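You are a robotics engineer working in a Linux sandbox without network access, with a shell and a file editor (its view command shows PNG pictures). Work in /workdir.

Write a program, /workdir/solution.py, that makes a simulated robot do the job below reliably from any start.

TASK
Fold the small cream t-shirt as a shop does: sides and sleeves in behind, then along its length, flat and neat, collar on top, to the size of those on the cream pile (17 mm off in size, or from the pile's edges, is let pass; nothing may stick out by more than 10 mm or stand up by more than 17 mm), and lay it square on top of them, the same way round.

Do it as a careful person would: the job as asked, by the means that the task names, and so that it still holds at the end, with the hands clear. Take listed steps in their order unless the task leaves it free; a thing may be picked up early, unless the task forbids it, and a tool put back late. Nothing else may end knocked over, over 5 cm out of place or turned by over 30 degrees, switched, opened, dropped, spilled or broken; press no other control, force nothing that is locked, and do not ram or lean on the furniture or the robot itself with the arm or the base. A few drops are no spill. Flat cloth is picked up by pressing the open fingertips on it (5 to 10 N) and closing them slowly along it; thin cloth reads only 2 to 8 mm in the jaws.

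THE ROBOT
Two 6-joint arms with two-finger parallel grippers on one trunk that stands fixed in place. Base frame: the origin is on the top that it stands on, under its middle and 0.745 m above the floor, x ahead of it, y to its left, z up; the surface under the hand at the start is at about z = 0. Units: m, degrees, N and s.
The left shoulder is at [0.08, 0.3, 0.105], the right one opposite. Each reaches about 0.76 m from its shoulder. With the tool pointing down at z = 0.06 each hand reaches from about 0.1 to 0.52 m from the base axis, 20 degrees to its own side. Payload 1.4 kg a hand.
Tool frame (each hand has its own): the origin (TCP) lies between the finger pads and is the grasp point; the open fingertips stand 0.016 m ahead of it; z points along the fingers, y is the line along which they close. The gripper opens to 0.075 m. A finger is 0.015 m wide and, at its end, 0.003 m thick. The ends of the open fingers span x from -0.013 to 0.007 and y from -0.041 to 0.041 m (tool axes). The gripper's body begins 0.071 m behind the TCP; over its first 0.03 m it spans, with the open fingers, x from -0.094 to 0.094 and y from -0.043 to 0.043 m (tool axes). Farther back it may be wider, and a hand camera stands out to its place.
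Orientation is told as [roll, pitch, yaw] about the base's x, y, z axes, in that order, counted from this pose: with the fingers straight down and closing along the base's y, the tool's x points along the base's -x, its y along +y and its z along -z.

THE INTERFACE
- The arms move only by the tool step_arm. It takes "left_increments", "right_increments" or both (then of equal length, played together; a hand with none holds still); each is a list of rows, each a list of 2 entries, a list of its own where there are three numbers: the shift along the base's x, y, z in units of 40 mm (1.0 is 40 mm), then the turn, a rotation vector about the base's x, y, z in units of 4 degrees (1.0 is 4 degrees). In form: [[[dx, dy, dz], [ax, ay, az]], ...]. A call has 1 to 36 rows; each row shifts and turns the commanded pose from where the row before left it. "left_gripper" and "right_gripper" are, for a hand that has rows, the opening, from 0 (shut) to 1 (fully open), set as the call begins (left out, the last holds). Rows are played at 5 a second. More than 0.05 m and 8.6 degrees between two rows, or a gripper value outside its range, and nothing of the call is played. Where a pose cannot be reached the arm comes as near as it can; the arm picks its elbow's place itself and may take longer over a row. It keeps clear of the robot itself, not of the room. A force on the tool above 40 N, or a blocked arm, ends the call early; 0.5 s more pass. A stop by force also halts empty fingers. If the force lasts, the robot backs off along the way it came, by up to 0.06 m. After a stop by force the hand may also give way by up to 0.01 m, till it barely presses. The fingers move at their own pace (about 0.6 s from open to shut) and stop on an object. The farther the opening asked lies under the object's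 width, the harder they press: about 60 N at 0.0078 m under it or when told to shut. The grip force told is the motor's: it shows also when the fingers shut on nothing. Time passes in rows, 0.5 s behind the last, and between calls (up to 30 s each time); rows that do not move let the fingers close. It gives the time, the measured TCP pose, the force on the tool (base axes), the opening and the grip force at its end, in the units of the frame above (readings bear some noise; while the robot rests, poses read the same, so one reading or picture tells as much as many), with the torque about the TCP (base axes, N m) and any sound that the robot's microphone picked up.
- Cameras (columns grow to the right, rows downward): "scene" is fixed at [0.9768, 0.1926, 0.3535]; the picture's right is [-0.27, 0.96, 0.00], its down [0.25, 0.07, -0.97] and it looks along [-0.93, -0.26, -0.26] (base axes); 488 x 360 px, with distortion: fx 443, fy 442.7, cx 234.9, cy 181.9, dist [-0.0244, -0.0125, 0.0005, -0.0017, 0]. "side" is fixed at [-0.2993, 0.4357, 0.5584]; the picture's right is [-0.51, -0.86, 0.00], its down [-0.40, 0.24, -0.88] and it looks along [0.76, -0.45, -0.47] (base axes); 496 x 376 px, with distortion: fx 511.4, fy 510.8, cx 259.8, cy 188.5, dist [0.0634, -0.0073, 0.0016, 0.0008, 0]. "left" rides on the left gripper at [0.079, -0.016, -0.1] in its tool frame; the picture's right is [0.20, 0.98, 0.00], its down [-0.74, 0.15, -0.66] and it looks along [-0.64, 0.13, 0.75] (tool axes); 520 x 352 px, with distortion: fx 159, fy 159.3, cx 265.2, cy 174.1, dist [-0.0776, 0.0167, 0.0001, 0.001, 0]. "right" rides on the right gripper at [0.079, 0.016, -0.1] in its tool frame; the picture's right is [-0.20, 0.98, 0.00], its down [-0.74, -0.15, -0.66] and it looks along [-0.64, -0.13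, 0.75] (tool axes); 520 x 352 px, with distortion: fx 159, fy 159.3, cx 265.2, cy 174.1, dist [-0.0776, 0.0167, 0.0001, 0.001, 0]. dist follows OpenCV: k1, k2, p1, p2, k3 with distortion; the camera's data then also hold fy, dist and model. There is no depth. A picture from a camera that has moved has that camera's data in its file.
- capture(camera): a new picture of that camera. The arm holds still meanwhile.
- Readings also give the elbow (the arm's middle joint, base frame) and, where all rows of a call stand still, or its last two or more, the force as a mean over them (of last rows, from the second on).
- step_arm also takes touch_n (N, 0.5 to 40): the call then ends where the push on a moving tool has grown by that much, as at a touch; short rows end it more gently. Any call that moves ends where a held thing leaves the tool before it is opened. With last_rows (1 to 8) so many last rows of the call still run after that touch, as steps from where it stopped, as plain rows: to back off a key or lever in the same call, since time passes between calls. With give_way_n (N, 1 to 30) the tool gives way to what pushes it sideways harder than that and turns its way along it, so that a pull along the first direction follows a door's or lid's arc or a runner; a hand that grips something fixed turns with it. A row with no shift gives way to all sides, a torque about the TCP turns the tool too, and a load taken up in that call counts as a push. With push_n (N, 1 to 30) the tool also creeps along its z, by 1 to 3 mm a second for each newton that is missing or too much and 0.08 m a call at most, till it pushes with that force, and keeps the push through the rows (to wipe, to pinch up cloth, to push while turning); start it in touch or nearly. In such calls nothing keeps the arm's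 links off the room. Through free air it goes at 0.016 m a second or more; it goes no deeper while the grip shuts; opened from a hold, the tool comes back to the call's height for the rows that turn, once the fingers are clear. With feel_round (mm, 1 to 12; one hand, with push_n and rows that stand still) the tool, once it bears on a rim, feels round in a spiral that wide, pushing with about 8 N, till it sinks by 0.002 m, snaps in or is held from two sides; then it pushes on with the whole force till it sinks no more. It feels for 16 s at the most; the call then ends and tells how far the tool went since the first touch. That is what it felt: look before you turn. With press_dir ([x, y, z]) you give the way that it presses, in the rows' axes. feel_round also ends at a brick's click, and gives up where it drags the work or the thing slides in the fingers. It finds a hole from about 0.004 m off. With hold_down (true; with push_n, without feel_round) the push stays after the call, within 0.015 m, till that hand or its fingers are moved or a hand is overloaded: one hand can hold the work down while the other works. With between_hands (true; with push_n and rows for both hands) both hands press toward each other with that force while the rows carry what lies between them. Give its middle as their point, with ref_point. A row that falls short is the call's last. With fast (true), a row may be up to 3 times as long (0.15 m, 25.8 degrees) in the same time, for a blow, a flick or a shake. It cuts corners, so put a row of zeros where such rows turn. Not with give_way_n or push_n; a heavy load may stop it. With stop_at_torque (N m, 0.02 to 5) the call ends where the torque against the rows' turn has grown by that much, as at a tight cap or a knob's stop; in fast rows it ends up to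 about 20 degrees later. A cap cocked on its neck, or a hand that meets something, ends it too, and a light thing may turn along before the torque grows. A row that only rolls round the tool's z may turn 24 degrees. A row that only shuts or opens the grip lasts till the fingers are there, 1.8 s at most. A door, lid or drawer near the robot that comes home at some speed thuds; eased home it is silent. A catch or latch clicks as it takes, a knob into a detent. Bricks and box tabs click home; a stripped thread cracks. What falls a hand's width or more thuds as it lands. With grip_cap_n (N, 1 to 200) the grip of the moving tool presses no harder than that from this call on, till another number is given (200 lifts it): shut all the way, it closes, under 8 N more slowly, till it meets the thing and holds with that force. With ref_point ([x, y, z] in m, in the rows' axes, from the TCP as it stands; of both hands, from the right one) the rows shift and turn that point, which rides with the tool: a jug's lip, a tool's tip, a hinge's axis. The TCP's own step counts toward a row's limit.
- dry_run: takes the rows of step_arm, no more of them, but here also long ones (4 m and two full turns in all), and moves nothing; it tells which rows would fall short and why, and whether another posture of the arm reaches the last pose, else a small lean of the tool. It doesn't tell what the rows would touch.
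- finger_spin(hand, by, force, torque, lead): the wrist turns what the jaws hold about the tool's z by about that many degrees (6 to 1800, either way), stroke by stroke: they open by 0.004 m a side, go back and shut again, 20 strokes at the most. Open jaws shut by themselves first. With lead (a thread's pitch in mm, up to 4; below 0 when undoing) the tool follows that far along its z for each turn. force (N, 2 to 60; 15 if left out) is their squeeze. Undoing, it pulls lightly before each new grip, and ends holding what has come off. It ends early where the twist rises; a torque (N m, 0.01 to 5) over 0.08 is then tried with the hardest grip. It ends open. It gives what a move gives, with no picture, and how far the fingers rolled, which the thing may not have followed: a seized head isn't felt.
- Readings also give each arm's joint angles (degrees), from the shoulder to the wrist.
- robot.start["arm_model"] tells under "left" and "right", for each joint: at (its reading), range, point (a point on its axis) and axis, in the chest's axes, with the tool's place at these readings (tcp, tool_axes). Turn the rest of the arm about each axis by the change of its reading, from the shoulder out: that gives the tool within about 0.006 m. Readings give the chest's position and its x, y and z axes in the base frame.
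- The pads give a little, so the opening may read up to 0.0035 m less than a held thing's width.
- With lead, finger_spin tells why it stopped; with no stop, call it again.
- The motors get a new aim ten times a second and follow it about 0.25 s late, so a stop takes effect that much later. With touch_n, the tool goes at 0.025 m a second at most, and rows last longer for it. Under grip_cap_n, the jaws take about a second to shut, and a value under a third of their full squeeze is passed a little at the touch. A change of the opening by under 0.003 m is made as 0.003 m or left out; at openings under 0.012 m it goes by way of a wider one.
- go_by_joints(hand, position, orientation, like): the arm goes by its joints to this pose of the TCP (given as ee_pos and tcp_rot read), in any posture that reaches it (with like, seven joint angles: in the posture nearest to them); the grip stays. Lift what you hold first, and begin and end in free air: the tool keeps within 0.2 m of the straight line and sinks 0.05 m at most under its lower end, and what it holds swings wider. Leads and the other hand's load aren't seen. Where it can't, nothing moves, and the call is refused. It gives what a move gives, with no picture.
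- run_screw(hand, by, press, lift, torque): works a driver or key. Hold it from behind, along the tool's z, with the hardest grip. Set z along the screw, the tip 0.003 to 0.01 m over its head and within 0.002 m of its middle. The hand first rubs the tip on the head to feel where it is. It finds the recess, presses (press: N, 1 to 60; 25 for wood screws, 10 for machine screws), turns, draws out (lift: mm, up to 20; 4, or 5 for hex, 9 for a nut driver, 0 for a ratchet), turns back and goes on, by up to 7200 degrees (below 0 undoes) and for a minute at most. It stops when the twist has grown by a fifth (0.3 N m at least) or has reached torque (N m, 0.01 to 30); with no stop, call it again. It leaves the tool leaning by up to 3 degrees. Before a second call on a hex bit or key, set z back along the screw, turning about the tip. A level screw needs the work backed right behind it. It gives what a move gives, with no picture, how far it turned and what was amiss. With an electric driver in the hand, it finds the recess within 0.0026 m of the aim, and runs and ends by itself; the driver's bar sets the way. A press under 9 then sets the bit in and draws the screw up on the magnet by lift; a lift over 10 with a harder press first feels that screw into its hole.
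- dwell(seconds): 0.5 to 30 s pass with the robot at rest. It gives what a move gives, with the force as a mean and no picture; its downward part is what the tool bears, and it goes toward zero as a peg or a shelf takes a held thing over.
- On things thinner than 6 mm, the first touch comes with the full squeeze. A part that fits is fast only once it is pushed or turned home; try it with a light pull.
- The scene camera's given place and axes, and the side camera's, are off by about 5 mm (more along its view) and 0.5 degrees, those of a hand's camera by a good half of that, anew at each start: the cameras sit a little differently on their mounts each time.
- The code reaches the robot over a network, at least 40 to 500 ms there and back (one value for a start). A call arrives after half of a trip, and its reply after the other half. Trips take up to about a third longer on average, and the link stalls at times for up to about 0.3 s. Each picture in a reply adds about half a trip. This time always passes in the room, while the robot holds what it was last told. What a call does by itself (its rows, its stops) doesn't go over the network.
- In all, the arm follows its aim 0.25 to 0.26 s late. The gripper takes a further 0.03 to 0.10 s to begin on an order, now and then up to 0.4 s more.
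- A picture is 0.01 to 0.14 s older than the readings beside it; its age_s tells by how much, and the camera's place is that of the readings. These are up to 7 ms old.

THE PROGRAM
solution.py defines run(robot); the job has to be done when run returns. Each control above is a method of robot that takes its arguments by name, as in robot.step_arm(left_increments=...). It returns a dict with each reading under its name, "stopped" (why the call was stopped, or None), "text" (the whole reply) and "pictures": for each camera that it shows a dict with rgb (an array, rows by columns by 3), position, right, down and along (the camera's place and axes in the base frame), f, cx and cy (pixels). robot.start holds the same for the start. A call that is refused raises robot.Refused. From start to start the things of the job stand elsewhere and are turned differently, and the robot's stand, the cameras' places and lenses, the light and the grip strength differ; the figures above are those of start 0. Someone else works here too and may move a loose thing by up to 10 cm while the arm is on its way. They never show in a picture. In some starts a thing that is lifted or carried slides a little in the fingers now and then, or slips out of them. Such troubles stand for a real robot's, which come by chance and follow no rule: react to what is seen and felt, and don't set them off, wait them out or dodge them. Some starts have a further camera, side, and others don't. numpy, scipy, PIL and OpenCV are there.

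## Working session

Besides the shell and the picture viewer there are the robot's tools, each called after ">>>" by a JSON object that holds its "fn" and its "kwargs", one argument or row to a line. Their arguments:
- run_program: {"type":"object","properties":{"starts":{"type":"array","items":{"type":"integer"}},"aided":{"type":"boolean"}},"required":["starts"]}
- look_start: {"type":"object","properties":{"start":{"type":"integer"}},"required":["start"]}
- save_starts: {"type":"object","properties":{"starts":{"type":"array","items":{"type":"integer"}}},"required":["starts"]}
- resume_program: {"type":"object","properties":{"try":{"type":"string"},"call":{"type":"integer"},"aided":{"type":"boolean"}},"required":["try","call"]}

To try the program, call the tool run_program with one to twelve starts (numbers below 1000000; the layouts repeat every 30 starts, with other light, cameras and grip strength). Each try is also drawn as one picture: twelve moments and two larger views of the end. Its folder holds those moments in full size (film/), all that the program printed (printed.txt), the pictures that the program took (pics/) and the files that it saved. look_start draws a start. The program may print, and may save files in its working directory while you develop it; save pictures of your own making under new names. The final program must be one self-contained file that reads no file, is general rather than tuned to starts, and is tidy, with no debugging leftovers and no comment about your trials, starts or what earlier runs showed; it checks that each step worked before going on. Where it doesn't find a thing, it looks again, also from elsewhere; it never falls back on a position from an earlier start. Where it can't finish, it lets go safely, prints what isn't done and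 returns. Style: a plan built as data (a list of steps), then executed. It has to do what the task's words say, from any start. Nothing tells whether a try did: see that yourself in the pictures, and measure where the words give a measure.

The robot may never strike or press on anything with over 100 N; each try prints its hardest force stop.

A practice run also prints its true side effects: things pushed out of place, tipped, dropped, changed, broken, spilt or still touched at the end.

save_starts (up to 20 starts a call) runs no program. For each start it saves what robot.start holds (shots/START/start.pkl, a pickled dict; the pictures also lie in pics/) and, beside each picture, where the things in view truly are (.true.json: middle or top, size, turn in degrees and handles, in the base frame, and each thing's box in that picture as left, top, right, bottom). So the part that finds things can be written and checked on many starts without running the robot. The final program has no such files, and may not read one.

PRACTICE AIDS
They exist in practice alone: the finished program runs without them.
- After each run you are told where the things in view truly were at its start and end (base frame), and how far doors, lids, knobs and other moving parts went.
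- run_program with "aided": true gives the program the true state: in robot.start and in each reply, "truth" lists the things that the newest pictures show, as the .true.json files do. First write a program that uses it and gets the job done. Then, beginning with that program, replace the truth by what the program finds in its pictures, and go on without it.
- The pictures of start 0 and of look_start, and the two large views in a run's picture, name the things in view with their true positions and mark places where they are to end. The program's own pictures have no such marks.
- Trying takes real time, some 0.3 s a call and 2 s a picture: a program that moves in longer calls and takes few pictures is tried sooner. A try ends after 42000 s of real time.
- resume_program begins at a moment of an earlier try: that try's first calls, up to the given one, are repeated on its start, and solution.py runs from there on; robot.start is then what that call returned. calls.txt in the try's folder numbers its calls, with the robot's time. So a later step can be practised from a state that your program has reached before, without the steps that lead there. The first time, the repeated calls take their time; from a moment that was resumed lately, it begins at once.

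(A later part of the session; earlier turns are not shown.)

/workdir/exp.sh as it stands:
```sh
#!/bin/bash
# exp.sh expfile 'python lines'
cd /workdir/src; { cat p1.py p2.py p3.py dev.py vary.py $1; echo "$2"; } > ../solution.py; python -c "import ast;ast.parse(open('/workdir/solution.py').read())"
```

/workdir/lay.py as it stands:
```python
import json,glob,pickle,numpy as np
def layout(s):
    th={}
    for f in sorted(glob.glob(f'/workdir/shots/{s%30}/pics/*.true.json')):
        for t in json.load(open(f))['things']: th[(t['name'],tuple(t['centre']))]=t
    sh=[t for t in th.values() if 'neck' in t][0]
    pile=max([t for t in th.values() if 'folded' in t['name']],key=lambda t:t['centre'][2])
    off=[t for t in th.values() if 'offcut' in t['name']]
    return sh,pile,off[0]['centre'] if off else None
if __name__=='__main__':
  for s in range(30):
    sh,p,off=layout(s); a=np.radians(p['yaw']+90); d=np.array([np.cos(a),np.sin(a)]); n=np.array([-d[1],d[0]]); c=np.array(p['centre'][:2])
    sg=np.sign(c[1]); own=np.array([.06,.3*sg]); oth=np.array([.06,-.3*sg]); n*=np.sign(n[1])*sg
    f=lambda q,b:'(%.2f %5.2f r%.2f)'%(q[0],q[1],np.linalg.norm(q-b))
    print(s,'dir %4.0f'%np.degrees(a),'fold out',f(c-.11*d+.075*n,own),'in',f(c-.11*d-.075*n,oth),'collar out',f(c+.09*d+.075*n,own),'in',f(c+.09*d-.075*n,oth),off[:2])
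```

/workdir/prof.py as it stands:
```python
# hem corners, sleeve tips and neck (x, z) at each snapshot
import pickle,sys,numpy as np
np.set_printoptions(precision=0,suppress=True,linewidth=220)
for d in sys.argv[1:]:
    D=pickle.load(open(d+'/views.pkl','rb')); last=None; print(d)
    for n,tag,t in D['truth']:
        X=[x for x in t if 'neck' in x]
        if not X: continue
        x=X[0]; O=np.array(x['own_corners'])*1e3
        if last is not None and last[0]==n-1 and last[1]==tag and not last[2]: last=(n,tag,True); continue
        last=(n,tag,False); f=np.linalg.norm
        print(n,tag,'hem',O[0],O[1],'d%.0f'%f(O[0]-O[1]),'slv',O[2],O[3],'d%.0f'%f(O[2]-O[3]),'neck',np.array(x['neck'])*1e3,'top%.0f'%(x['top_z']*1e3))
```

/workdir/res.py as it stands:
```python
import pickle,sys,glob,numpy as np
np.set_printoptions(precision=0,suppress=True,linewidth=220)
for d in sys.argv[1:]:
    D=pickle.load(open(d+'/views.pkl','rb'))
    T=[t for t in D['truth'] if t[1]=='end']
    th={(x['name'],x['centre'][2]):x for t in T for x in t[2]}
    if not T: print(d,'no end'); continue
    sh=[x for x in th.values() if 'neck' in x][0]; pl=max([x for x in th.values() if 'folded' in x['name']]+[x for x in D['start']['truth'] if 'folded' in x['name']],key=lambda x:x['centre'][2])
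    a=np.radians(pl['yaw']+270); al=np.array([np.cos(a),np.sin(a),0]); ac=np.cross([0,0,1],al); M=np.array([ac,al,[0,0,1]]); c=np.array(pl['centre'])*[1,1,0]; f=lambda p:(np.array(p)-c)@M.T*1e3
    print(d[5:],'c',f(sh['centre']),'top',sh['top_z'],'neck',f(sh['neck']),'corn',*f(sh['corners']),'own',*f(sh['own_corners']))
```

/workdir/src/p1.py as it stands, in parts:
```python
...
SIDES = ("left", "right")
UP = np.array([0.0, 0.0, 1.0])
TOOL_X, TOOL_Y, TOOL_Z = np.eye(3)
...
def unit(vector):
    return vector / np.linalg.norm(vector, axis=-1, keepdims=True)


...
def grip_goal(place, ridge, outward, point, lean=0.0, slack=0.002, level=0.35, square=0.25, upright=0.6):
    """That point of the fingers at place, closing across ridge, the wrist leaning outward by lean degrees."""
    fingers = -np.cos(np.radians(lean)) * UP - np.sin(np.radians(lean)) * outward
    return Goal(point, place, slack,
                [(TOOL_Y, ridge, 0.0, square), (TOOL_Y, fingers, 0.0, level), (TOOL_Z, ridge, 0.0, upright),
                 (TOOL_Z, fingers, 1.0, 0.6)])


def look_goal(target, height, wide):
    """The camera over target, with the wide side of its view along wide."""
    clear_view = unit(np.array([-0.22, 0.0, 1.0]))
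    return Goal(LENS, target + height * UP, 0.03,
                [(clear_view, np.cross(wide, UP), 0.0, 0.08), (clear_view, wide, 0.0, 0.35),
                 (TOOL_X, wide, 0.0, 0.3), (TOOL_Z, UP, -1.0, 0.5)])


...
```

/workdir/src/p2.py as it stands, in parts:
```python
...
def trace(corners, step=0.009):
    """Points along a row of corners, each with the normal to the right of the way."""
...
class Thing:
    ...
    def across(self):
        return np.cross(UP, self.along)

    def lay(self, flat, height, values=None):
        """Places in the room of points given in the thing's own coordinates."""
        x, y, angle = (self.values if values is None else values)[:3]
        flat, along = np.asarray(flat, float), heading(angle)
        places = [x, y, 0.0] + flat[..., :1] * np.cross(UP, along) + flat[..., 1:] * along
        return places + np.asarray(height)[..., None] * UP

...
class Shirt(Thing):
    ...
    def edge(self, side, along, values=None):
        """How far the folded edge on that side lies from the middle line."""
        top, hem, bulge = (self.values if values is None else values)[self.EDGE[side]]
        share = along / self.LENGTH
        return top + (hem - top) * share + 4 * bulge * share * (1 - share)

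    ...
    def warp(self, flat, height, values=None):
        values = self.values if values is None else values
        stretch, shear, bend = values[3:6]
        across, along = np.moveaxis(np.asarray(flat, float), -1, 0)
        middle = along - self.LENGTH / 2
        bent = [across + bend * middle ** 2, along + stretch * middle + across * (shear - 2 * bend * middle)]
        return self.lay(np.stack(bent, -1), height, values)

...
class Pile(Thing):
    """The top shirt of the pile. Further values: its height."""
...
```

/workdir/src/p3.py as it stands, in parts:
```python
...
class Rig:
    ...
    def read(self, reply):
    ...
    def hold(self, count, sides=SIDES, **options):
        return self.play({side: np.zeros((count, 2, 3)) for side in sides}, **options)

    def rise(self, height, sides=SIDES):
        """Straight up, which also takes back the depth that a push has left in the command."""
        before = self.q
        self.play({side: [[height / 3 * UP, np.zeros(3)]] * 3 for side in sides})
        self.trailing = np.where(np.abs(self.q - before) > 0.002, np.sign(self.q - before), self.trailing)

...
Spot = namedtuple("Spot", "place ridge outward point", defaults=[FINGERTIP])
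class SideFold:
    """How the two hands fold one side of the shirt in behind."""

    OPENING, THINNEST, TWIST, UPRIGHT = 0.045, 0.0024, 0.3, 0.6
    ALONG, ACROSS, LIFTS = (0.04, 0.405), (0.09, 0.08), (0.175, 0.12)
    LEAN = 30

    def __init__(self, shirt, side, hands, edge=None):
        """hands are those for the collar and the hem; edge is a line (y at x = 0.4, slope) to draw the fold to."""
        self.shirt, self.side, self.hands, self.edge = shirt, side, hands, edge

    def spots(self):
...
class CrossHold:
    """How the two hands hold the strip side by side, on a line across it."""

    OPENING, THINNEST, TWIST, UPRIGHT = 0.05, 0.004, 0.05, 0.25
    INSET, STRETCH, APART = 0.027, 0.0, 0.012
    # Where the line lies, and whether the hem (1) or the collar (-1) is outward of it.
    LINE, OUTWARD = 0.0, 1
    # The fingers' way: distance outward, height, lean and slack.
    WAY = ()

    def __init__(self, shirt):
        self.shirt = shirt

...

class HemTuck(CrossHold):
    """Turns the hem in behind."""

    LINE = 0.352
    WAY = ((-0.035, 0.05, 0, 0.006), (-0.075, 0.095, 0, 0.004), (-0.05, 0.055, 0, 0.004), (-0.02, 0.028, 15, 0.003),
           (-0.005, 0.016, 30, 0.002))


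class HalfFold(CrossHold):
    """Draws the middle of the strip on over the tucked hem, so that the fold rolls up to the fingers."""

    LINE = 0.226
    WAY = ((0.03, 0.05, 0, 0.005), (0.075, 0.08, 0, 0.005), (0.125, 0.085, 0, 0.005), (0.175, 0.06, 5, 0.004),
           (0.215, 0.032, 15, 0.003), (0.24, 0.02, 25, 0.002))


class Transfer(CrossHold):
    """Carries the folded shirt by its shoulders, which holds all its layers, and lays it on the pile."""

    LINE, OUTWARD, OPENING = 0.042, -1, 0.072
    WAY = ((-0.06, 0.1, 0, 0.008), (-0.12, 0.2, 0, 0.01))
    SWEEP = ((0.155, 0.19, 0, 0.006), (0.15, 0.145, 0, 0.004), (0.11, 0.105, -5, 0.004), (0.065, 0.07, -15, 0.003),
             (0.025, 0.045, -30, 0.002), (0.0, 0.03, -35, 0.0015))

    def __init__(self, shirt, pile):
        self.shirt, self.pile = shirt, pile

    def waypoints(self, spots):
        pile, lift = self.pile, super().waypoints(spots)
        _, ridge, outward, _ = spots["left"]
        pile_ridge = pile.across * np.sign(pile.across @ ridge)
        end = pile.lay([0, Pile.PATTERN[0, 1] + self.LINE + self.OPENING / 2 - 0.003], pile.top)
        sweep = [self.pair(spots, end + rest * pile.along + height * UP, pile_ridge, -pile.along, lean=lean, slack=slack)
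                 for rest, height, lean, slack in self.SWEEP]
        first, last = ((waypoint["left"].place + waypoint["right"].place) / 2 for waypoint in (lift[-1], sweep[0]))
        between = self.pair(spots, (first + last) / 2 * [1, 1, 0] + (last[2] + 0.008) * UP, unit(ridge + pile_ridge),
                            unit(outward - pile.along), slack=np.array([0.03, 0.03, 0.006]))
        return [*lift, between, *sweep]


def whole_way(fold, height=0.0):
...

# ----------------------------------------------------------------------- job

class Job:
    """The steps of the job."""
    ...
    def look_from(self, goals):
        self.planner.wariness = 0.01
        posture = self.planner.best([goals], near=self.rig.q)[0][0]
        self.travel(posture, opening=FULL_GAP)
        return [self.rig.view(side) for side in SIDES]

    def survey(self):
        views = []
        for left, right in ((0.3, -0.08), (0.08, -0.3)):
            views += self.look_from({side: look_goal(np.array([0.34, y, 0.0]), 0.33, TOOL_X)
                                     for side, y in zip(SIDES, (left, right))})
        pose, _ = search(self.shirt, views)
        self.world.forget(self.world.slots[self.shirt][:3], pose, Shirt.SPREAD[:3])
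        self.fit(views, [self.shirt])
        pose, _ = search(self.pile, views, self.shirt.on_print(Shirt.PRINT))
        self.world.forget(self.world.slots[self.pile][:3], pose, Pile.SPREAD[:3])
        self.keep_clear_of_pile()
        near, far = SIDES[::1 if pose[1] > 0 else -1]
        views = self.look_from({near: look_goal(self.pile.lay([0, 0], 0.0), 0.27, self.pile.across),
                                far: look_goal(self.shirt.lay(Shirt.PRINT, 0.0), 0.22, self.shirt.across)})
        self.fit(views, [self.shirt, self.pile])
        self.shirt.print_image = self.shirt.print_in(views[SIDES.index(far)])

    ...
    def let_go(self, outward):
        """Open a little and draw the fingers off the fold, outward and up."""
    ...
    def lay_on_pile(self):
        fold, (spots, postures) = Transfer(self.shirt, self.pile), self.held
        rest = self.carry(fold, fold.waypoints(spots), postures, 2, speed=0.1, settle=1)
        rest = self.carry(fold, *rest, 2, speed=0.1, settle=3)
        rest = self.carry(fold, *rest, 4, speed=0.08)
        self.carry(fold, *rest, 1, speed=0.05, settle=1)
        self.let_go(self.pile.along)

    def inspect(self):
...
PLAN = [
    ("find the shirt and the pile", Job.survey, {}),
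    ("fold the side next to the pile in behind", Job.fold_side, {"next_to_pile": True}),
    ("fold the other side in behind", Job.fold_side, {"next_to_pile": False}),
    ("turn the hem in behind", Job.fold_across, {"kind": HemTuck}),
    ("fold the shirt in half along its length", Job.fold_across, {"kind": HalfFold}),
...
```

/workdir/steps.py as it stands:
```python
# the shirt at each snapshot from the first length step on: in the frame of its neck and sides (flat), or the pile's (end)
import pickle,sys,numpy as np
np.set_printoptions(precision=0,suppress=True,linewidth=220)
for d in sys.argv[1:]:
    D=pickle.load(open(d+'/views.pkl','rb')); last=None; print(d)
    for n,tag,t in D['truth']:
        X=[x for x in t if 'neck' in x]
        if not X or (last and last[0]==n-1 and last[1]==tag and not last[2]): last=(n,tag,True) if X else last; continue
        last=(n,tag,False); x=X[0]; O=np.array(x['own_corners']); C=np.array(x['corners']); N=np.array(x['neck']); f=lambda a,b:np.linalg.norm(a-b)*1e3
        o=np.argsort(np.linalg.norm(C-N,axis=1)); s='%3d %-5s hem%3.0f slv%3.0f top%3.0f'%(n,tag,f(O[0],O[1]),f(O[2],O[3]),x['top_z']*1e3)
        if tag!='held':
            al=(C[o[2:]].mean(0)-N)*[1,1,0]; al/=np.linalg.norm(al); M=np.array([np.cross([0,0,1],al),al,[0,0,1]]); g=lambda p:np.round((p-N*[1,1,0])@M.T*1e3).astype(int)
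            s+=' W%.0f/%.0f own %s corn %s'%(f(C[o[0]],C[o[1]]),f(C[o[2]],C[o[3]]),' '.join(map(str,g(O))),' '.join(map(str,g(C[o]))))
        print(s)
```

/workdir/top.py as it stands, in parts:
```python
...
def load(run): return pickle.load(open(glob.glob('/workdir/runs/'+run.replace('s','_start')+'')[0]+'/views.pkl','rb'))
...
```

```bash
cd /workdir && cp -r src src_021 && python - <<'E'
import re
s=open('src/p3.py').read()
a=s.index('class HemTuck'); b=s.index('# ----------------------------------------------------------------------- job')
s=s[:a]+'''class HemTuck(CrossHold):
    """Turns the hem in behind, lifting so little that the collar half stays flat on the table."""

    LINE = 0.32
    WAY = ((-0.035, 0.055, 0, 0.005), (-0.07, 0.11, 0, 0.003), (-0.05, 0.1, 5, 0.003), (-0.02, 0.082, 10, 0.003),
           (0.015, 0.05, 20, 0.003), (0.04, 0.02, 25, 0.002))


class HalfFold(CrossHold):
    """Draws the middle of the strip on over the tucked hem, so that the fold rolls up to the fingers."""

    LINE = 0.205
    WAY = ((0.03, 0.05, 0, 0.005), (0.075, 0.08, 0, 0.005), (0.125, 0.085, 0, 0.005), (0.175, 0.065, 5, 0.004),
           (0.22, 0.035, 15, 0.003), (0.25, 0.02, 25, 0.002))


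class Transfer:
    """Carries the folded shirt by its sides at the shoulders, which holds all its layers, and lays it on the pile."""

    OPENING, THINNEST, TWIST, UPRIGHT, PINCH_LEAN = 0.05, 0.004, 0.4, 0.3, 12
    LINE, INSET, STRETCH = 0.045, 0.017, 0.002
    LIFT = ((0.05, 0.1, 0.008), (0.1, 0.2, 0.01))
    # The way down on to the pile: distance still to go, height and slack.
    SWEEP = ((0.175, 0.2, 0.006), (0.17, 0.16, 0.004), (0.115, 0.125, 0.004), (0.05, 0.08, 0.003), (0.008, 0.045, 0.002),
             (0.0, 0.018, 0.0015))

    def __init__(self, shirt, pile):
        self.shirt, self.pile = shirt, pile

    def spots(self):
        shirt, left = self.shirt, int(np.sign(self.shirt.across[1]))
        return {hand: Spot(shirt.warp([side * (shirt.edge(side, self.LINE) - self.INSET), self.LINE], 0.008),
                           shirt.along, side * shirt.across) for hand, side in zip(SIDES, (left, -left))}

    def waypoints(self, spots):
        pile, along = self.pile, spots["left"].ridge
        start = (spots["left"].place + spots["right"].place) / 2 * [1, 1, 0]
        half = np.linalg.norm(spots["left"].place - spots["right"].place) / 2 + self.STRETCH

        def pair(middle, way, slack):
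            left = np.cross(UP, way) * np.sign(along[0])
            return {hand: grip_goal(middle + sign * half * left, way, sign * left, spots[hand].point, 25, slack, level=0.6)
                    for hand, sign in zip(SIDES, (1, -1))}

        end = pile.lay([0, Pile.PATTERN[0, 1] + self.LINE], pile.top)
        lift = [start + distance * along + height * UP for distance, height, _ in self.LIFT]
        sweep = [end + rest * pile.along + height * UP for rest, height, _ in self.SWEEP]
        between = (lift[-1] + sweep[0]) / 2 * [1, 1, 0] + (sweep[0][2] + 0.008) * UP
        return ([pair(place, along, row[2]) for place, row in zip(lift, self.LIFT)]
                + [pair(between, unit(along + pile.along), np.array([0.03, 0.03, 0.006]))]
                + [pair(place, pile.along, row[2]) for place, row in zip(sweep, self.SWEEP)])


def whole_way(fold, height=0.0):
    """The waypoints of a fold, from the open fingers at that height over its spots."""
    spots = fold.spots()
    down = {side: grip_goal(spot.place + height * UP, *spot[1:], fold.PINCH_LEAN, slack=0.0007, level=0.015, square=0.12,
                            upright=fold.UPRIGHT) for side, spot in spots.items()}
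    return [down] + fold.waypoints(spots)


'''+s[b:]
s=s.replace("OPENING, THINNEST, TWIST, UPRIGHT = 0.045, 0.0024, 0.3, 0.6","OPENING, THINNEST, TWIST, UPRIGHT, PINCH_LEAN = 0.045, 0.0024, 0.3, 0.6, 0")
s=s.replace("OPENING, THINNEST, TWIST, UPRIGHT = 0.05, 0.004, 0.05, 0.25\n    INSET, STRETCH, APART = 0.027, 0.0, 0.012","OPENING, THINNEST, TWIST, UPRIGHT, PINCH_LEAN = 0.05, 0.004, 0.05, 0.25, 0\n    INSET, STRETCH, APART = 0.027, 0.003, 0.012")
s=s.replace('''        self.let_go(self.pile.along)
''','''        self.rig.hold(3, opening=0.04)
        self.rig.rise(0.06)
''')
open('src/p3.py','w').write(s)
E
cat > src/exp5.py <<'E'

# ---- experiment: snapshots after each leg of the cross folds
def _carry(orig):
    def f(j, fold, waypoints, postures, count, **k):
        if type(fold).__name__ in X.get('fine', ()):
            rest = waypoints, postures
            while count > 0: n = min(2, count); rest = orig(j, fold, *rest, n, **k); count -= n
            return rest
        return orig(j, fold, waypoints, postures, count, **k)
    return f
Job.carry = _carry(Job.carry)
E
cat sim.py | head -60; ./exp.sh exp5.py 'RESUME=("014_start6",4,3); X=dict(fine=["HemTuck"])'
```

```text
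"""Kinematic stand-in for the robot: runs the Job's planning on the true layouts."""
import sys,pickle,time,numpy as np
from lay import layout
src=''.join(open('/workdir/src/%s.py'%n).read() for n in ('p1','p2','p3')); exec(src,globals())
np.set_printoptions(precision=0,suppress=True,linewidth=220)
class Fake:
    class Refused(Exception): pass
    def __init__(s,n):
        s.start=pickle.load(open(f'/workdir/shots/{n%30}/start.pkl','rb')); s.A=[Arm(s.start,h) for h in SIDES]
        s.q=np.array([a.rest for a in s.A]); s.pose=[list(a.chain(q)[:2]) for a,q in zip(s.A,s.q)]; s.gap=[.075,.075]; s.trace=[]; s.t=0; s.tag=''
        s.real=[p[0] for p in s.pose]; s.start.update(s.reply())
    def reply(s):
        r=dict(t=s.t,stopped=None,text='')
        for k,h in enumerate(SIDES):
            r[h+'_ee_pos']=s.real[k]; r[h+'_tcp_rot']=Rotation.from_matrix(s.pose[k][1]@TOOL_DOWN).as_euler('xyz',degrees=True)
            r[h+'_joint angles']=np.insert(np.degrees(s.q[k]),2,0); r[h+'_finger_gap']=s.gap[k]; r[h+'_contact_force']=[0,0,0]
        return r
    def dry_run(s,**k): return dict(text='every row is in reach')
    def step_arm(s,**k):
        n=len(k.get('left_increments') or k['right_increments'])
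        for i in range(n):
            for j,h in enumerate(SIDES):
                if h+'_increments' in k:
                    d,a=np.array(k[h+'_increments'][i]); s.pose[j]=[s.pose[j][0]+.04*d,turn(np.radians(4)*a)@s.pose[j][1]]
                    if 'push_n' in k: s.pose[j][0]=s.pose[j][0]-UP*((s.pose[j][0]+s.pose[j][1]@FINGERTIP)[2]-.002+.018)
                    s.real[j]=s.pose[j][0]+UP*max(0,.002-(s.pose[j][0]+s.pose[j][1]@FINGERTIP)[2])
                    s.q[j]=s.A[j].angles_for(s.real[j],s.pose[j][1],s.q[j])
                    if h+'_gripper' in k: s.gap[j]=max(k[h+'_gripper']*.075,s.thick)
            s.trace.append((s.tag,s.q.copy()))
        assert len(s.trace)<2500
        s.t+=n*.2+.8; return s.reply()
    thick=.0033
def truth(n):
    sh,pt,_=layout(n); N=np.array(sh['neck']); c=np.array(sh['own_corners']); v=(c[0]+c[1])/2-N
    return [N[0],N[1],np.arctan2(v[1],v[0])],[*pt['centre'][:2],np.radians(pt['yaw']+270)]
def make(n):
    Rig.TRAIL=np.zeros(6); R=Fake(n); j=Job(R); sh,pl=truth(n)
    j.world.forget(j.world.slots[j.shirt][:3],sh,Shirt.SPREAD[:3]); j.world.forget(j.world.slots[j.pile][:3],pl,Pile.SPREAD[:3]); j.keep_clear_of_pile()
    j.rig.view=lambda side:None; j.fit=lambda views,things:np.ones((len(views),len(things)))
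    R.notes=[]; carry=j.carry
    def c(fold,w,*a,**k):
        r=carry(fold,w,*a,**k); goal=w[len(w)-len(r[0])-1]; tp=j.tips(); e=max(np.linalg.norm(t-goal[h].place) for t,h in zip(tp,SIDES))
        T=[a.chain(q)[1] for a,q in zip(R.A,R.q)]; ln=unit(tp[0]-tp[1])
        if isinstance(fold,CrossHold): R.notes.append('|e%.0f t%+.0f%+.0f'%(e*1e3,*[np.degrees(np.arcsin(t[:,2]@ln)) for t in T])+(' lean%+.0f%+.0f'%tuple(np.degrees(np.arctan2(-t[:,2]@j.pile.along,-t[2,2])) for t in T) if not r[0] else ''))
        elif not r[0]: R.notes.append('e%.0f'%(e*1e3))
        return r
    j.carry=c
    return R,j
if __name__=='__main__':
    out={}
    for n in map(int,sys.argv[2:]):
        R,j=make(n); t=time.time()
        try:
            for name,step,a in PLAN[1:]: R.tag=name; step(j,**a)
        except AssertionError: print('diverged',R.tag); continue
        out[n]=R.trace; Q=np.array([q for _,q in R.trace]); B=[a.balls(a.chain(Q[:,k])) for k,a in enumerate(R.A)]
        g=(np.linalg.norm(B[0][:,:,None]-B[1][:,None],axis=-1)-Arm.RADII[:,None]-Arm.RADII).min((1,2))
        sg=np.min([(np.linalg.norm(b[:,Arm.WRIST][:,:,None]-b[:,Arm.UPPER][:,None],axis=-1)-Arm.RADII[Arm.WRIST][:,None]-Arm.RADII[Arm.UPPER]).min((1,2)) for b in B],0)
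        lim=np.min([np.degrees(np.minimum(Q[:,k]-a.low,a.high-Q[:,k])).min(1) for k,a in enumerate(R.A)],0)
        print(n,len(R.trace),'%.0fs'%(time.time()-t),'arm-arm %.0f @%d'%(g.min()*1e3,g.argmin()),'self %.0f @%d'%(sg.min()*1e3,sg.argmin()),'limit %.1f @%d'%(lim.min(),lim.argmin()),*R.notes,flush=True)
```

>>> {"fn": "resume_program", "kwargs": {
  "try": "014_start6",
  "call": 61,
  "aided": true
}}

```text
start 6: the program ran to its end; ended at 260 s after 103 calls; force stops 0; side effects: none; picture: runs/022_start6/film.png
truly, at the start (base frame, m): small cream t-shirt middle [0.44, -0.145, 0.002], its own corners (two of the hem, then the upper outer ends) [[0.22, 0.036, 0.002], [0.198, -0.296, 0.002], [0.537, -0.405, 0.003], [0.572, 0.099, 0.003]], the middle of its top edge [0.643, -0.159, 0.002], 100% lying open; folded cream t-shirt middle [0.252, 0.23, 0.031], turned -81.0 degrees; folded cream t-shirt middle [0.254, 0.227, 0.01], turned -83.0 degrees; paper offcut middle [0.28, -0.58, 0.015], its own corners [[0.223, -0.545, 0.015], [0.218, -0.605, 0.015], [0.337, -0.615, 0.015], [0.342, -0.555, 0.015]], 100% lying open; desk fan middle [0.702, -0.595, 0.215], turned -20.0 degrees
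truly, at the end (base frame, m): small cream t-shirt middle [0.246, 0.222, 0.056], its own corners (two of the hem, then the upper outer ends) [[0.337, 0.267, 0.049], [0.274, 0.18, 0.062], [0.279, 0.291, 0.061], [0.311, 0.194, 0.048]], the middle of its top edge [0.352, 0.25, 0.043], 27% lying open; folded cream t-shirt middle [0.252, 0.23, 0.031], turned -81.0 degrees; folded cream t-shirt middle [0.254, 0.227, 0.01], turned -83.0 degrees
```

```bash
cd /workdir && export OMP_NUM_THREADS=1 OPENBLAS_NUM_THREADS=1; grep -v '^   fit' runs/022_start6/log.txt | grep -v miss | sed -n 5,70p | grep -v 'gap .4[0-9]\|gap .50\|gap .7[0-9]' | cut -c1-150; grep CUT runs/022_start6/log.txt | cut -c1-220; python prof.py runs/022_start6; python steps.py runs/022_start6 | grep -v held; python res.py runs/022_start6; python crop.py v/a.jpg 4 330 022s6:fold:0 022s6:fold:1 022s6:held:5 022s6:held:6 022s6:held:8 022s6:end:0
```

```text
== 3 turn the hem in behind call 61
t130 w159 n6 push=7.0 open=0.0 tips [328.6  21.1   2.1] [320.8 -73.3  10.8] gap [6.5 6.1] Fz 8.9 7.4 
t132 w174 n3 tips [326.5  23.    3.4] [316.4 -76.9  12.9] gap [6.5 6.1] Fz 2.1 0.7 
t135 w209 n9 tips [385.9  30.5  90.3] [379.3 -90.  113.2] gap [6.5 5.4] Fz -0.8 -0.8 
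t138 w240 n6 tips [347.7  26.8  84.6] [335.5 -85.7  85.7] gap [6.5 5.4] Fz 0.6 -0.2 
t141 w277 n8 tips [290.6  34.2  22.7] [280.7 -74.5  30.5] gap [6.5 5.4] Fz 0.8 1.8 
t148 w336 n3 open=0.028 tips [290.4  34.2  22.2] [280.7 -74.3  30.3] gap [28.4 28.4] Fz 1.0 0.4 
t150 w347 n7 tips [276.8  46.3  99.9] [265.7 -91.  102.4] gap [28.4 28.4] Fz -1.0 -0.9 
== 4 fold the shirt in half along its length call 95
t184 w498 n6 push=7.0 open=0.0 tips [399.   18.6   9.5] [386.3 -76.6  11.2] gap [5.  6.5] Fz 8.8 7.9 
t186 w514 n3 tips [398.4  19.3  11.2] [381.7 -79.5  13.2] gap [5.  6.5] Fz 1.9 0.0 
t188 w543 n8 tips [315.9  39.3  76.9] [300.1 -78.6  74.8] gap [4.7 6.5] Fz 0.4 -0.1 
t193 w587 n15 tips [150.2  56.   28.9] [136.9 -53.2  25.7] gap [4.7 6.5] Fz 1.6 1.7 
t195 w610 n3 open=0.028 tips [149.4  58.   26.4] [136.8 -53.3  24.8] gap [27.7 28.4] Fz 0.5 1.1 
t197 w622 n7 tips [142.   79.   99.3] [114.5 -69.9  99.6] gap [27.7 28.4] Fz -1.9 -0.4 
== 5 look at the pile again call 123
== 6 take the shirt up by its shoulders call 129
t236 w799 n6 push=7.0 open=0.0 tips [293.7  49.8   5.3] [279.3 -68.6   7.5] gap [5.  6.8] Fz 7.6 7.9 
t237 w820 n3 tips [292.5  51.3   8.1] [276.7 -71.   11.7] gap [5.  6.8] Fz 1.1 0.9 
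== 7 lay the shirt on the pile call 145
t241 w875 n13 tips [198.6  75.8 197.5] [173.  -56.9 199. ] gap [5.  6.5] Fz -1.3 -1.5 
t246 w923 n16 tips [127.  271.3 242.6] [134.7 136.  240.2] gap [5.  6.5] Fz 0.7 -1.3 
t250 w1033 n17 tips [288.6 303.   83.3] [299.5 166.3  88. ] gap [5.  6.5] Fz -0.9 -1.4 
t253 w1070 n6 tips [302.5 304.7  60.4] [313.7 169.3  61.9] gap [5.  6.5] Fz 1.5 -0.7 
== 8 check the result call 159
runs/022_start6
11 held hem [359.   5.   2.] [369. -55.  12.] d62 slv [568.  16.  14.] [ 553. -111.    1.] d129 neck [629. -57.   2.] top124
13 held hem [371.   0.   2.] [359. -53.   4.] d54 slv [562.  18.  14.] [ 545. -109.    1.] d129 neck [621. -56.   2.] top101
15 held hem [364.  -4.   4.] [342. -64.   9.] d64 slv [533.  22.  14.] [ 517. -105.    1.] d129 neck [593. -51.   2.] top39
19 fold hem [365.  -3.   2.] [344. -63.   7.] d64 slv [533.  22.  14.] [ 517. -105.    1.] d129 neck [593. -51.   2.] top42
29 held hem [357.   0.   9.] [336. -62.   9.] d65 slv [414.  40.  14.] [395. -80.   1.] d122 neck [476. -31.   2.] top89
31 held hem [322.  12.   4.] [239. -47.  18.] d103 slv [272.  58.  22.] [274. -53.  17.] d111 neck [329. -14.   2.] top39
35 fold hem [324.  11.   4.] [241. -47.  18.] d102 slv [275.  58.  21.] [276. -53.  14.] d111 neck [333. -14.   2.] top39
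49 grip hem [324.  12.   5.] [239. -47.  16.] d104 slv [274.  56.   9.] [274. -54.   4.] d110 neck [331. -11.   2.] top45
51 held hem [236.  37. 184.] [144. -31. 189.] d115 slv [179.  74. 192.] [181. -33. 182.] d107 neck [232.   9. 197.] top225
53 held hem [171. 238. 249.] [101. 148. 230.] d116 slv [113. 258. 225.] [141. 162. 229.] d100 neck [168. 212. 259.] top288
55 held hem [329. 268.  69.] [259. 180.  80.] d113 slv [267. 287.  80.] [299. 193.  72.] d100 neck [335. 244.  85.] top118
57 held hem [338. 266.  52.] [273. 182.  61.] d107 slv [279. 291.  60.] [311. 194.  48.] d103 neck [349. 247.  60.] top94
59 end hem [337. 267.  49.] [274. 180.  62.] d108 slv [279. 291.  61.] [311. 194.  48.] d103 neck [352. 250.  43.] top87
runs/022_start6
 19 fold  hem 64 slv129 top 42 W165/160 own [-22 232   2] [ 40 246   7] [-66  68  14] [62 69  1] corn [76  3 18] [-89   7   9] [-80 315  14] [ 80 317   8]
 35 fold  hem102 slv111 top 39 W174/157 own [-24  12   4] [43 88 18] [-65  66  21] [45 52 14] corn [75  1 18] [-99  12   9] [-78 191  29] [ 78 196  15]
 49 grip  hem104 slv110 top 45 W120/156 own [-22   9   5] [44 88 16] [-61  63   9] [48 53  4] corn [ 53 -17   3] [-65  -5  24] [-78 187  20] [ 78 194  18]
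 59 end   hem108 slv103 top 87 W185/164 own [-20  11  49] [50 92 62] [-57  62  61] [45 53 48] corn [92 11 48] [-93   5  49] [-82 197  61] [ 82 212  61]
022_start6 c [ 7.  7. 56.] top 0.087 neck [  -4. -102.   43.] corn [ 88. -97.  48.] [-96. -90.  49.] [-72. 100.  61.] [ 93. 104.  61.] own [-23. -90.  49.] [ 53. -14.  62.] [-56. -36.  61.] [ 45. -53.  48.]
```

View /workdir/v/a.jpg

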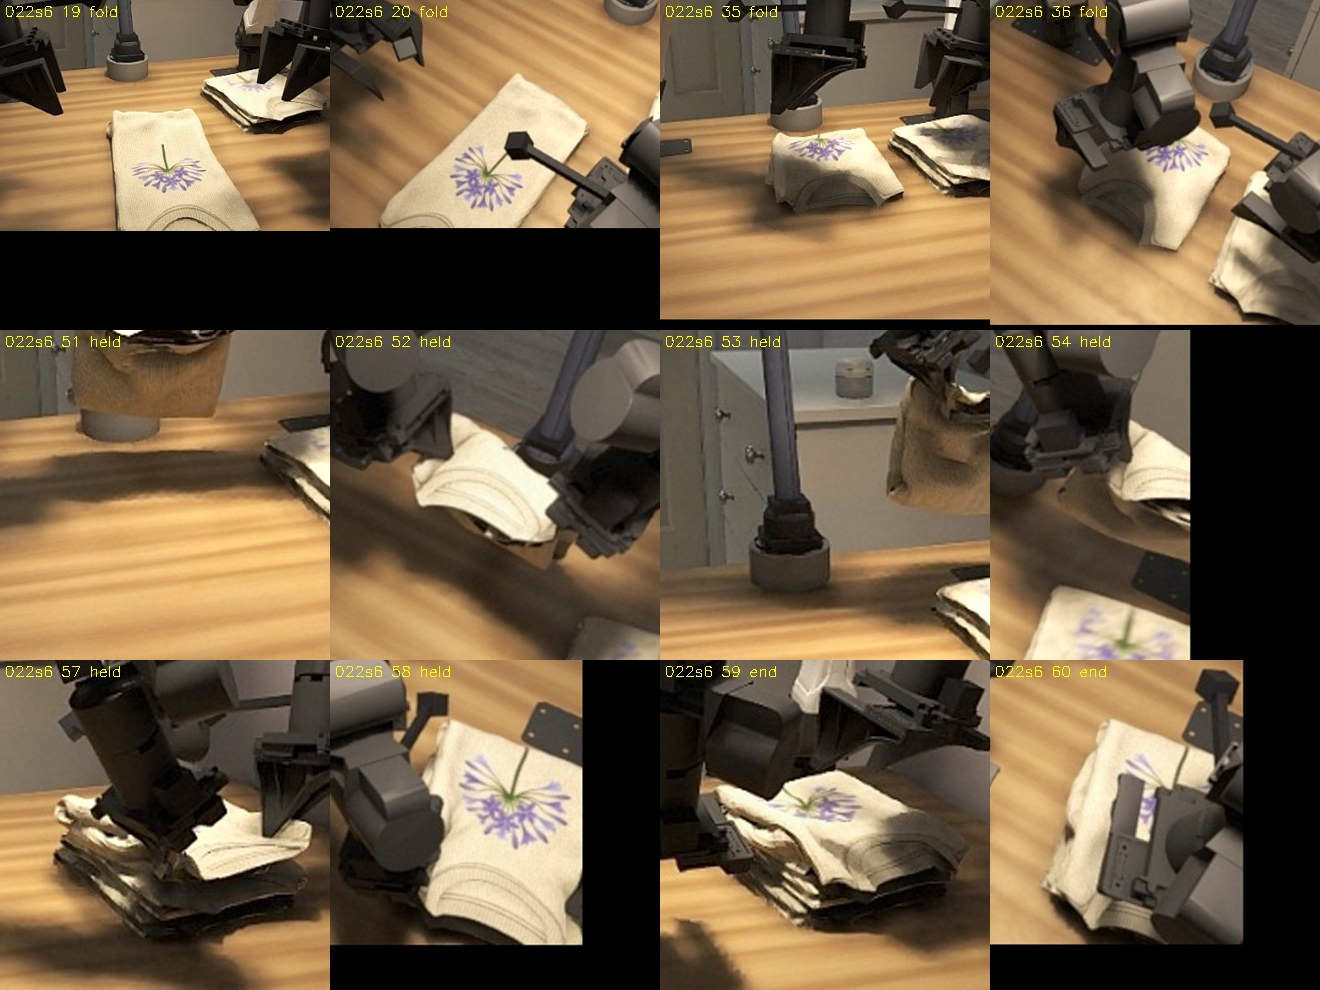

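```bash
cd /workdir && export OMP_NUM_THREADS=1 OPENBLAS_NUM_THREADS=1; python top.py v/t.jpg 1 500 022s6; python crop.py v/c.jpg 2 500 022s6:end:0:scene 022s6:held:7:side; python - <<'E'
import cv2,numpy as np
cv2.imwrite('v/a.jpg',np.hstack([cv2.imread('v/t.jpg'),cv2.imread('v/c.jpg')]))
E
python - <<'E'
import pickle,glob,numpy as np
for d in sorted(glob.glob('/workdir/runs/01[34]_*')):
    D=pickle.load(open(d+'/views.pkl','rb')); F=[x for n,tag,t in D['truth'] if tag=='fold' for x in t if 'neck' in x]
    x=F[-1]; O=np.array(x['own_corners']); C=np.array(x['corners']); N=np.array(x['neck']); o=np.argsort(np.linalg.norm(C-N,axis=1))
    al=(C[o[2:]].mean(0)-N)*[1,1,0]; al/=np.linalg.norm(al); ac=np.cross([0,0,1],al); g=lambda p:np.round((p-N)@ac*1e3).astype(int)
    print(d[18:],'collar',np.sort(g(C[o[:2]])),'hem',np.sort(g(C[o[2:]])),'own',g(O),'top',x['top_z'],'neck',N[:2],'deg%.0f'%np.degrees(np.arctan2(al[1],al[0])))
E
```

```text
start1 collar [-87  78] hem [-81  81] own [ -3  14 -34  64] top 0.024 neck [ 0.652 -0.06 ] deg173
start102 collar [-108   89] hem [-77  77] own [ -7   1 -26  27] top 0.025 neck [0.115 0.023] deg2
start12 collar [-109   95] hem [-79  79] own [ -3   3 -23  22] top 0.023 neck [0.115 0.021] deg1
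start31 collar [-100   81] hem [-81  81] own [-15  10 -44  34] top 0.023 neck [ 0.651 -0.06 ] deg173
start39 collar [-104   89] hem [-86  86] own [-43  60 -46  24] top 0.03 neck [ 0.598 -0.071] deg170
start42 collar [-108   82] hem [-79  79] own [-11   6 -21  22] top 0.03 neck [0.119 0.02 ] deg1
start61 collar [-106   88] hem [-81  81] own [-15   6 -51  32] top 0.023 neck [ 0.646 -0.065] deg173
start69 collar [-97  80] hem [-84  84] own [-17   8 -44  30] top 0.024 neck [ 0.603 -0.07 ] deg171
start72 collar [-106   99] hem [-76  76] own [ -7 -10 -39  33] top 0.034 neck [0.118 0.02 ] deg0
start9 collar [-109   95] hem [-84  84] own [-17  13 -45  19] top 0.022 neck [ 0.599 -0.069] deg172
start91 collar [-106   76] hem [-82  82] own [-14   2 -45  39] top 0.027 neck [ 0.648 -0.062] deg174
start99 collar [-96  90] hem [-83  83] own [-14  13 -49  21] top 0.023 neck [ 0.598 -0.062] deg172
start1 collar [-100   88] hem [-91  91] own [-44  24 -60  45] top 0.025 neck [ 0.647 -0.064] deg171
start12 collar [-108   85] hem [-85  85] own [-16  14 -35  34] top 0.022 neck [0.115 0.016] deg1
start18 collar [-104   89] hem [-86  86] own [-19  27 -52  41] top 0.024 neck [ 0.559 -0.016] deg-178
start6 collar [-90  76] hem [-80  80] own [-13  12 -67  61] top 0.025 neck [ 0.641 -0.054] deg174
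```

View /workdir/v/a.jpg

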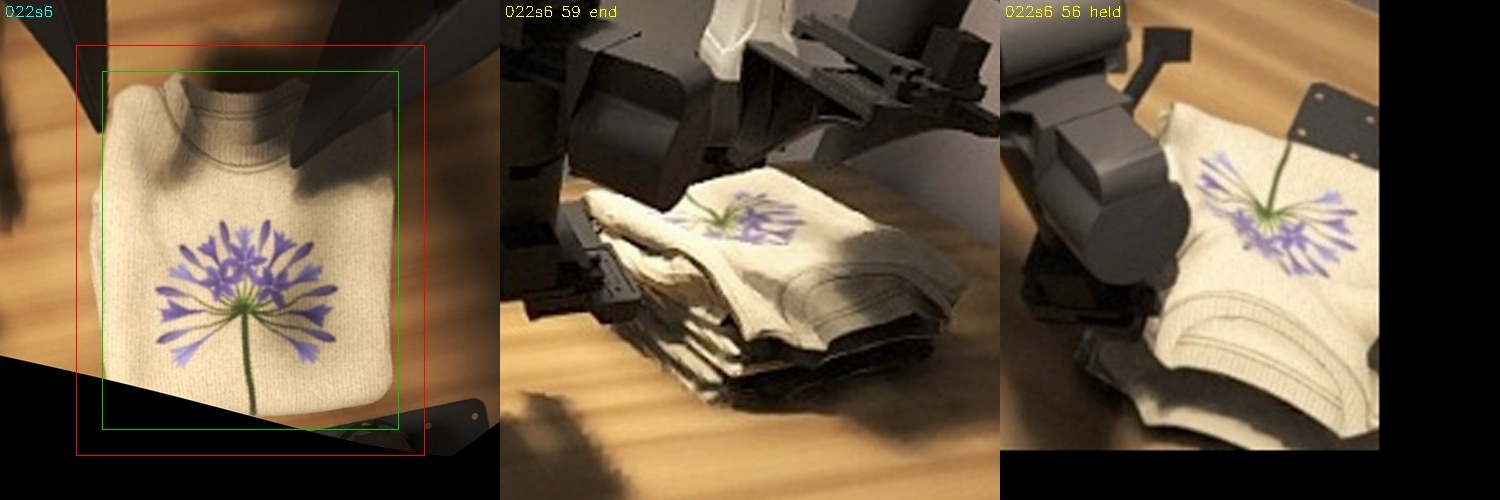

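```bash
cd /workdir && export OMP_NUM_THREADS=1 OPENBLAS_NUM_THREADS=1; python - <<'E'
s=open('src/p3.py').read()
s=s.replace('''    LINE = 0.205
    WAY = ((0.03, 0.05, 0, 0.005), (0.075, 0.08, 0, 0.005), (0.125, 0.085, 0, 0.005), (0.175, 0.065, 5, 0.004),
           (0.22, 0.035, 15, 0.003), (0.25, 0.02, 25, 0.002))''','''    LINE = 0.212
    WAY = ((0.02, 0.06, 0, 0.005), (0.07, 0.11, 0, 0.004), (0.115, 0.125, 0, 0.004), (0.165, 0.11, 0, 0.004),
           (0.21, 0.06, 10, 0.003), (0.24, 0.02, 25, 0.002))''')
s=s.replace('''        self.look_from({near: look_goal(self.pile.lay([0, 0], 0.0), 0.27, self.pile.across),
                        far: look_goal(self.pile.lay([0, 0], 0.0) * [1, 0, 0], 0.2, TOOL_Y)})''','''        self.look_from({near: look_goal(self.pile.lay([0, 0], 0.0), 0.33, self.pile.across),
                        far: look_goal(np.array([0.34, -0.2 * np.sign(self.pile.values[1]), 0.0]), 0.33, TOOL_Y)})''')
open('src/p3.py','w').write(s)
s=open('sim.py').read()
a=s.index("        if isinstance(fold,CrossHold)"); b=s.index("        return r\n    j.carry=c")
s=s[:a]+'''        e=[np.linalg.norm(t-goal[h].place)*1e3 for t,h in zip(tp,SIDES)]
        if isinstance(fold,Transfer): R.notes.append('|e%.0f'%max(e)+' l%+.0f%+.0f'%tuple(np.degrees(np.arcsin(t[:,2]@ln))*g for t,g in zip(T,(-1,1)))+' p%+.0f%+.0f'%tuple(np.degrees(np.arctan2(t[:,2]@j.pile.along,-t[2,2])) for t in T) if len(r[0]) in (0,5) else '')
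        elif isinstance(fold,HalfFold) and not r[0]: R.notes.append('H x%.0f e%.0f ln%+.0f%+.0f'%(tp[:,0].mean()*1e3,max(e),*[np.degrees(np.arctan2(-t[:,2]@j.shirt.along,-t[2,2])) for t in T]))
        elif not r[0]: R.notes.append('e%.0f'%max(e))
'''+s[b:]
s=s.replace("print(n,len(R.trace),'%.0fs'%(time.time()-t),'arm-arm %.0f @%d'%(g.min()*1e3,g.argmin()),'self %.0f @%d'%(sg.min()*1e3,sg.argmin()),'limit %.1f @%d'%(lim.min(),lim.argmin()),*R.notes,flush=True)","st=lambda i:[p[0] for p in PLAN].index(R.trace[i][0]); print(n,'aa%.0f@%d'%(g.min()*1e3,st(g.argmin())),'self%.0f@%d'%(sg.min()*1e3,st(sg.argmin())),'lim%.0f@%d'%(lim.min(),st(lim.argmin())),*[x for x in R.notes if x],flush=True)")
open('sim.py','w').write(s)
E
tail -3 sim.py | cut -c1-200; time timeout 570 python sim.py v/s.pkl $(seq 0 29)
```

```text
        lim=np.min([np.degrees(np.minimum(Q[:,k]-a.low,a.high-Q[:,k])).min(1) for k,a in enumerate(R.A)],0)
        st=lambda i:[p[0] for p in PLAN].index(R.trace[i][0]); print(n,'aa%.0f@%d'%(g.min()*1e3,st(g.argmin())),'self%.0f@%d'%(sg.min()*1e3,st(sg.argmin())),'lim%.0f@%d'%(lim.min(),st(lim.argmin())),*
    pickle.dump(out,open(sys.argv[1],'wb'))
0 aa12@1 self77@7 lim-16@7 e10 e10 e10 H x622 e10 ln-6-32 |e10 l+33+6 p+85+48 |e10 l+36+9 p+24+3
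1 aa12@2 self44@4 lim4@7 e10 e10 e10 H x160 e10 ln+12-35 |e10 l-3+39 p-27+1 |e10 l+16+26 p-11-2
2 aa23@2 self44@1 lim4@2 e10 e10 e10 H x580 e10 ln-6-17 |e10 l+33-5 p+71+29 |e10 l+32+8 p+16-2
3 aa12@2 self-14@8 lim-79@8 e10 e10 e10 H x115 e10 ln-20+12 |e11 l-11+39 p-40-17 |e10 l-4+39 p-12-22
4 aa12@2 self9@4 lim-83@7 e10 e10 e10 H x107 e10 ln+4+9 |e11 l+3+37 p-31-12 |e10 l+9+34 p-8-14
5 aa14@2 self32@4 lim4@5 e10 e10 e10 H x142 e10 ln-14+12 |e3 l-27+40 p-24+13 |e3 l+9+25 p-5+1
6 aa12@2 self11@4 lim3@7 e10 e10 e10 H x154 e10 ln+8+11 |e11 l+12+30 p-56-2 |e10 l+13+26 p-14-4
7 aa15@1 self6@4 lim-18@8 e10 e10 e10 H x61 e10 ln-10-2 |e3 l-17+44 p-32-3 |e3 l+9+35 p-8-6
8 aa16@2 self5@4 lim-5@8 e10 e10 e10 H x53 e11 ln-9-19 |e10 l-23+46 p-26+4 |e10 l+2+33 p-4-2
9 aa12@2 self-17@8 lim-81@8 e10 e10 e10 H x118 e10 ln-15+6 |e11 l-5+35 p-39-8 |e10 l+6+32 p-9-10
10 aa13@2 self9@4 lim-10@8 e10 e10 e10 H x100 e10 ln+4+7 |e10 l-1+43 p-26-17 |e10 l-3+41 p-10-21
11 aa20@1 self6@4 lim-1@8 e10 e10 e10 H x63 e10 ln-3-8 |e10 l+8+40 p-26-35 |e10 l-3+39 p-14-50
12 aa14@2 self-17@8 lim-82@8 e10 e10 e10 H x600 e10 ln-4-23 |e10 l+53-16 p+58+65 |e10 l+39-26 p+9+19
13 aa13@1 self6@4 lim4@7 e10 e10 e10 H x80 e10 ln+6+0 |e12 l-16+37 p-39-4 |e10 l-5+28 p-8-8
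14 aa12@2 self10@4 lim4@7 e10 e10 e10 H x115 e10 ln+6+12 |e11 l-7+32 p-44+1 |e10 l+12+25 p-10-2
15 aa15@2 self25@8 lim-65@8 e10 e10 e10 H x578 e10 ln-8-13 |e10 l+37-2 p+86+34 |e10 l+39+0 p+22-3
16 aa13@2 self26@4 lim4@7 e10 e10 e10 H x123 e10 ln-9+8 |e11 l-3+33 p-43-0 |e10 l+14+23 p-10-3
17 aa15@1 self-16@8 lim-80@8 e10 e10 e10 H x57 e11 ln-8-27 |e4 l+47+33 p-28-26 |e3 l-10+32 p-30-32
18 aa15@2 self13@4 lim-13@8 e10 e10 e10 H x75 e10 ln-20-35 |e4 l-23+45 p-28-4 |e3 l-5+37 p-5-8
19 aa13@1 self6@4 lim3@7 e10 e10 e10 H x36 e11 ln-30+20 |e11 l-19+41 p-42+6 |e10 l+7+27 p-6-1
20 aa15@2 self74@1 lim4@2 e10 e10 e10 H x599 e10 ln-1-29 |e10 l+26+24 p+74+36 |e10 l+30+22 p+19-3
21 aa15@2 self13@4 lim-240@8 e10 e10 e10 H x79 e10 ln+1-42 |e11 l-11+38 p-45-13 |e10 l-3+36 p-12-17
22 aa12@2 self9@4 lim-64@8 e10 e10 e10 H x106 e10 ln+4+9 |e3 l-25+46 p-31+2 |e3 l+6+34 p-11-4
23 aa12@2 self29@8 lim-62@8 e10 e10 e10 H x112 e10 ln-21+11 |e4 l-2+42 p-61-10 |e3 l-1+36 p-12-12
24 aa16@1 self-24@8 lim-4032@8 e10 e10 e10 H x115 e10 ln+6+12 |e4 l-20+44 p-34-4 |e3 l-5+36 p-5-8
25 aa13@2 self10@4 lim4@7 e10 e10 e10 H x121 e10 ln+6+12 |e11 l+4+33 p-45-15 |e10 l+6+29 p-11-21
26 aa15@2 self6@4 lim4@7 e10 e10 e10 H x106 e10 ln+2+13 |e11 l-14+37 p-36-9 |e10 l-4+30 p-8-11
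27 aa15@1 self7@4 lim3@7 e10 e10 e10 H x96 e10 ln+4+6 |e11 l+7+33 p-51-10 |e10 l+5+31 p-13-11
28 aa15@2 self-72@8 lim-11013@8 e10 e10 e10 H x72 e11 ln-22-34 |e10 l+7+34 p-31-41 |e10 l-4+31 p-20-58
29 aa16@2 self-18@8 lim-82@8 e10 e10 e10 H x607 e10 ln-3-28 |e10 l+17+6 p+89+39 |e10 l+29+13 p+30-2
real	4m9.325s
user	4m6.082s
sys	0m0.652s
```

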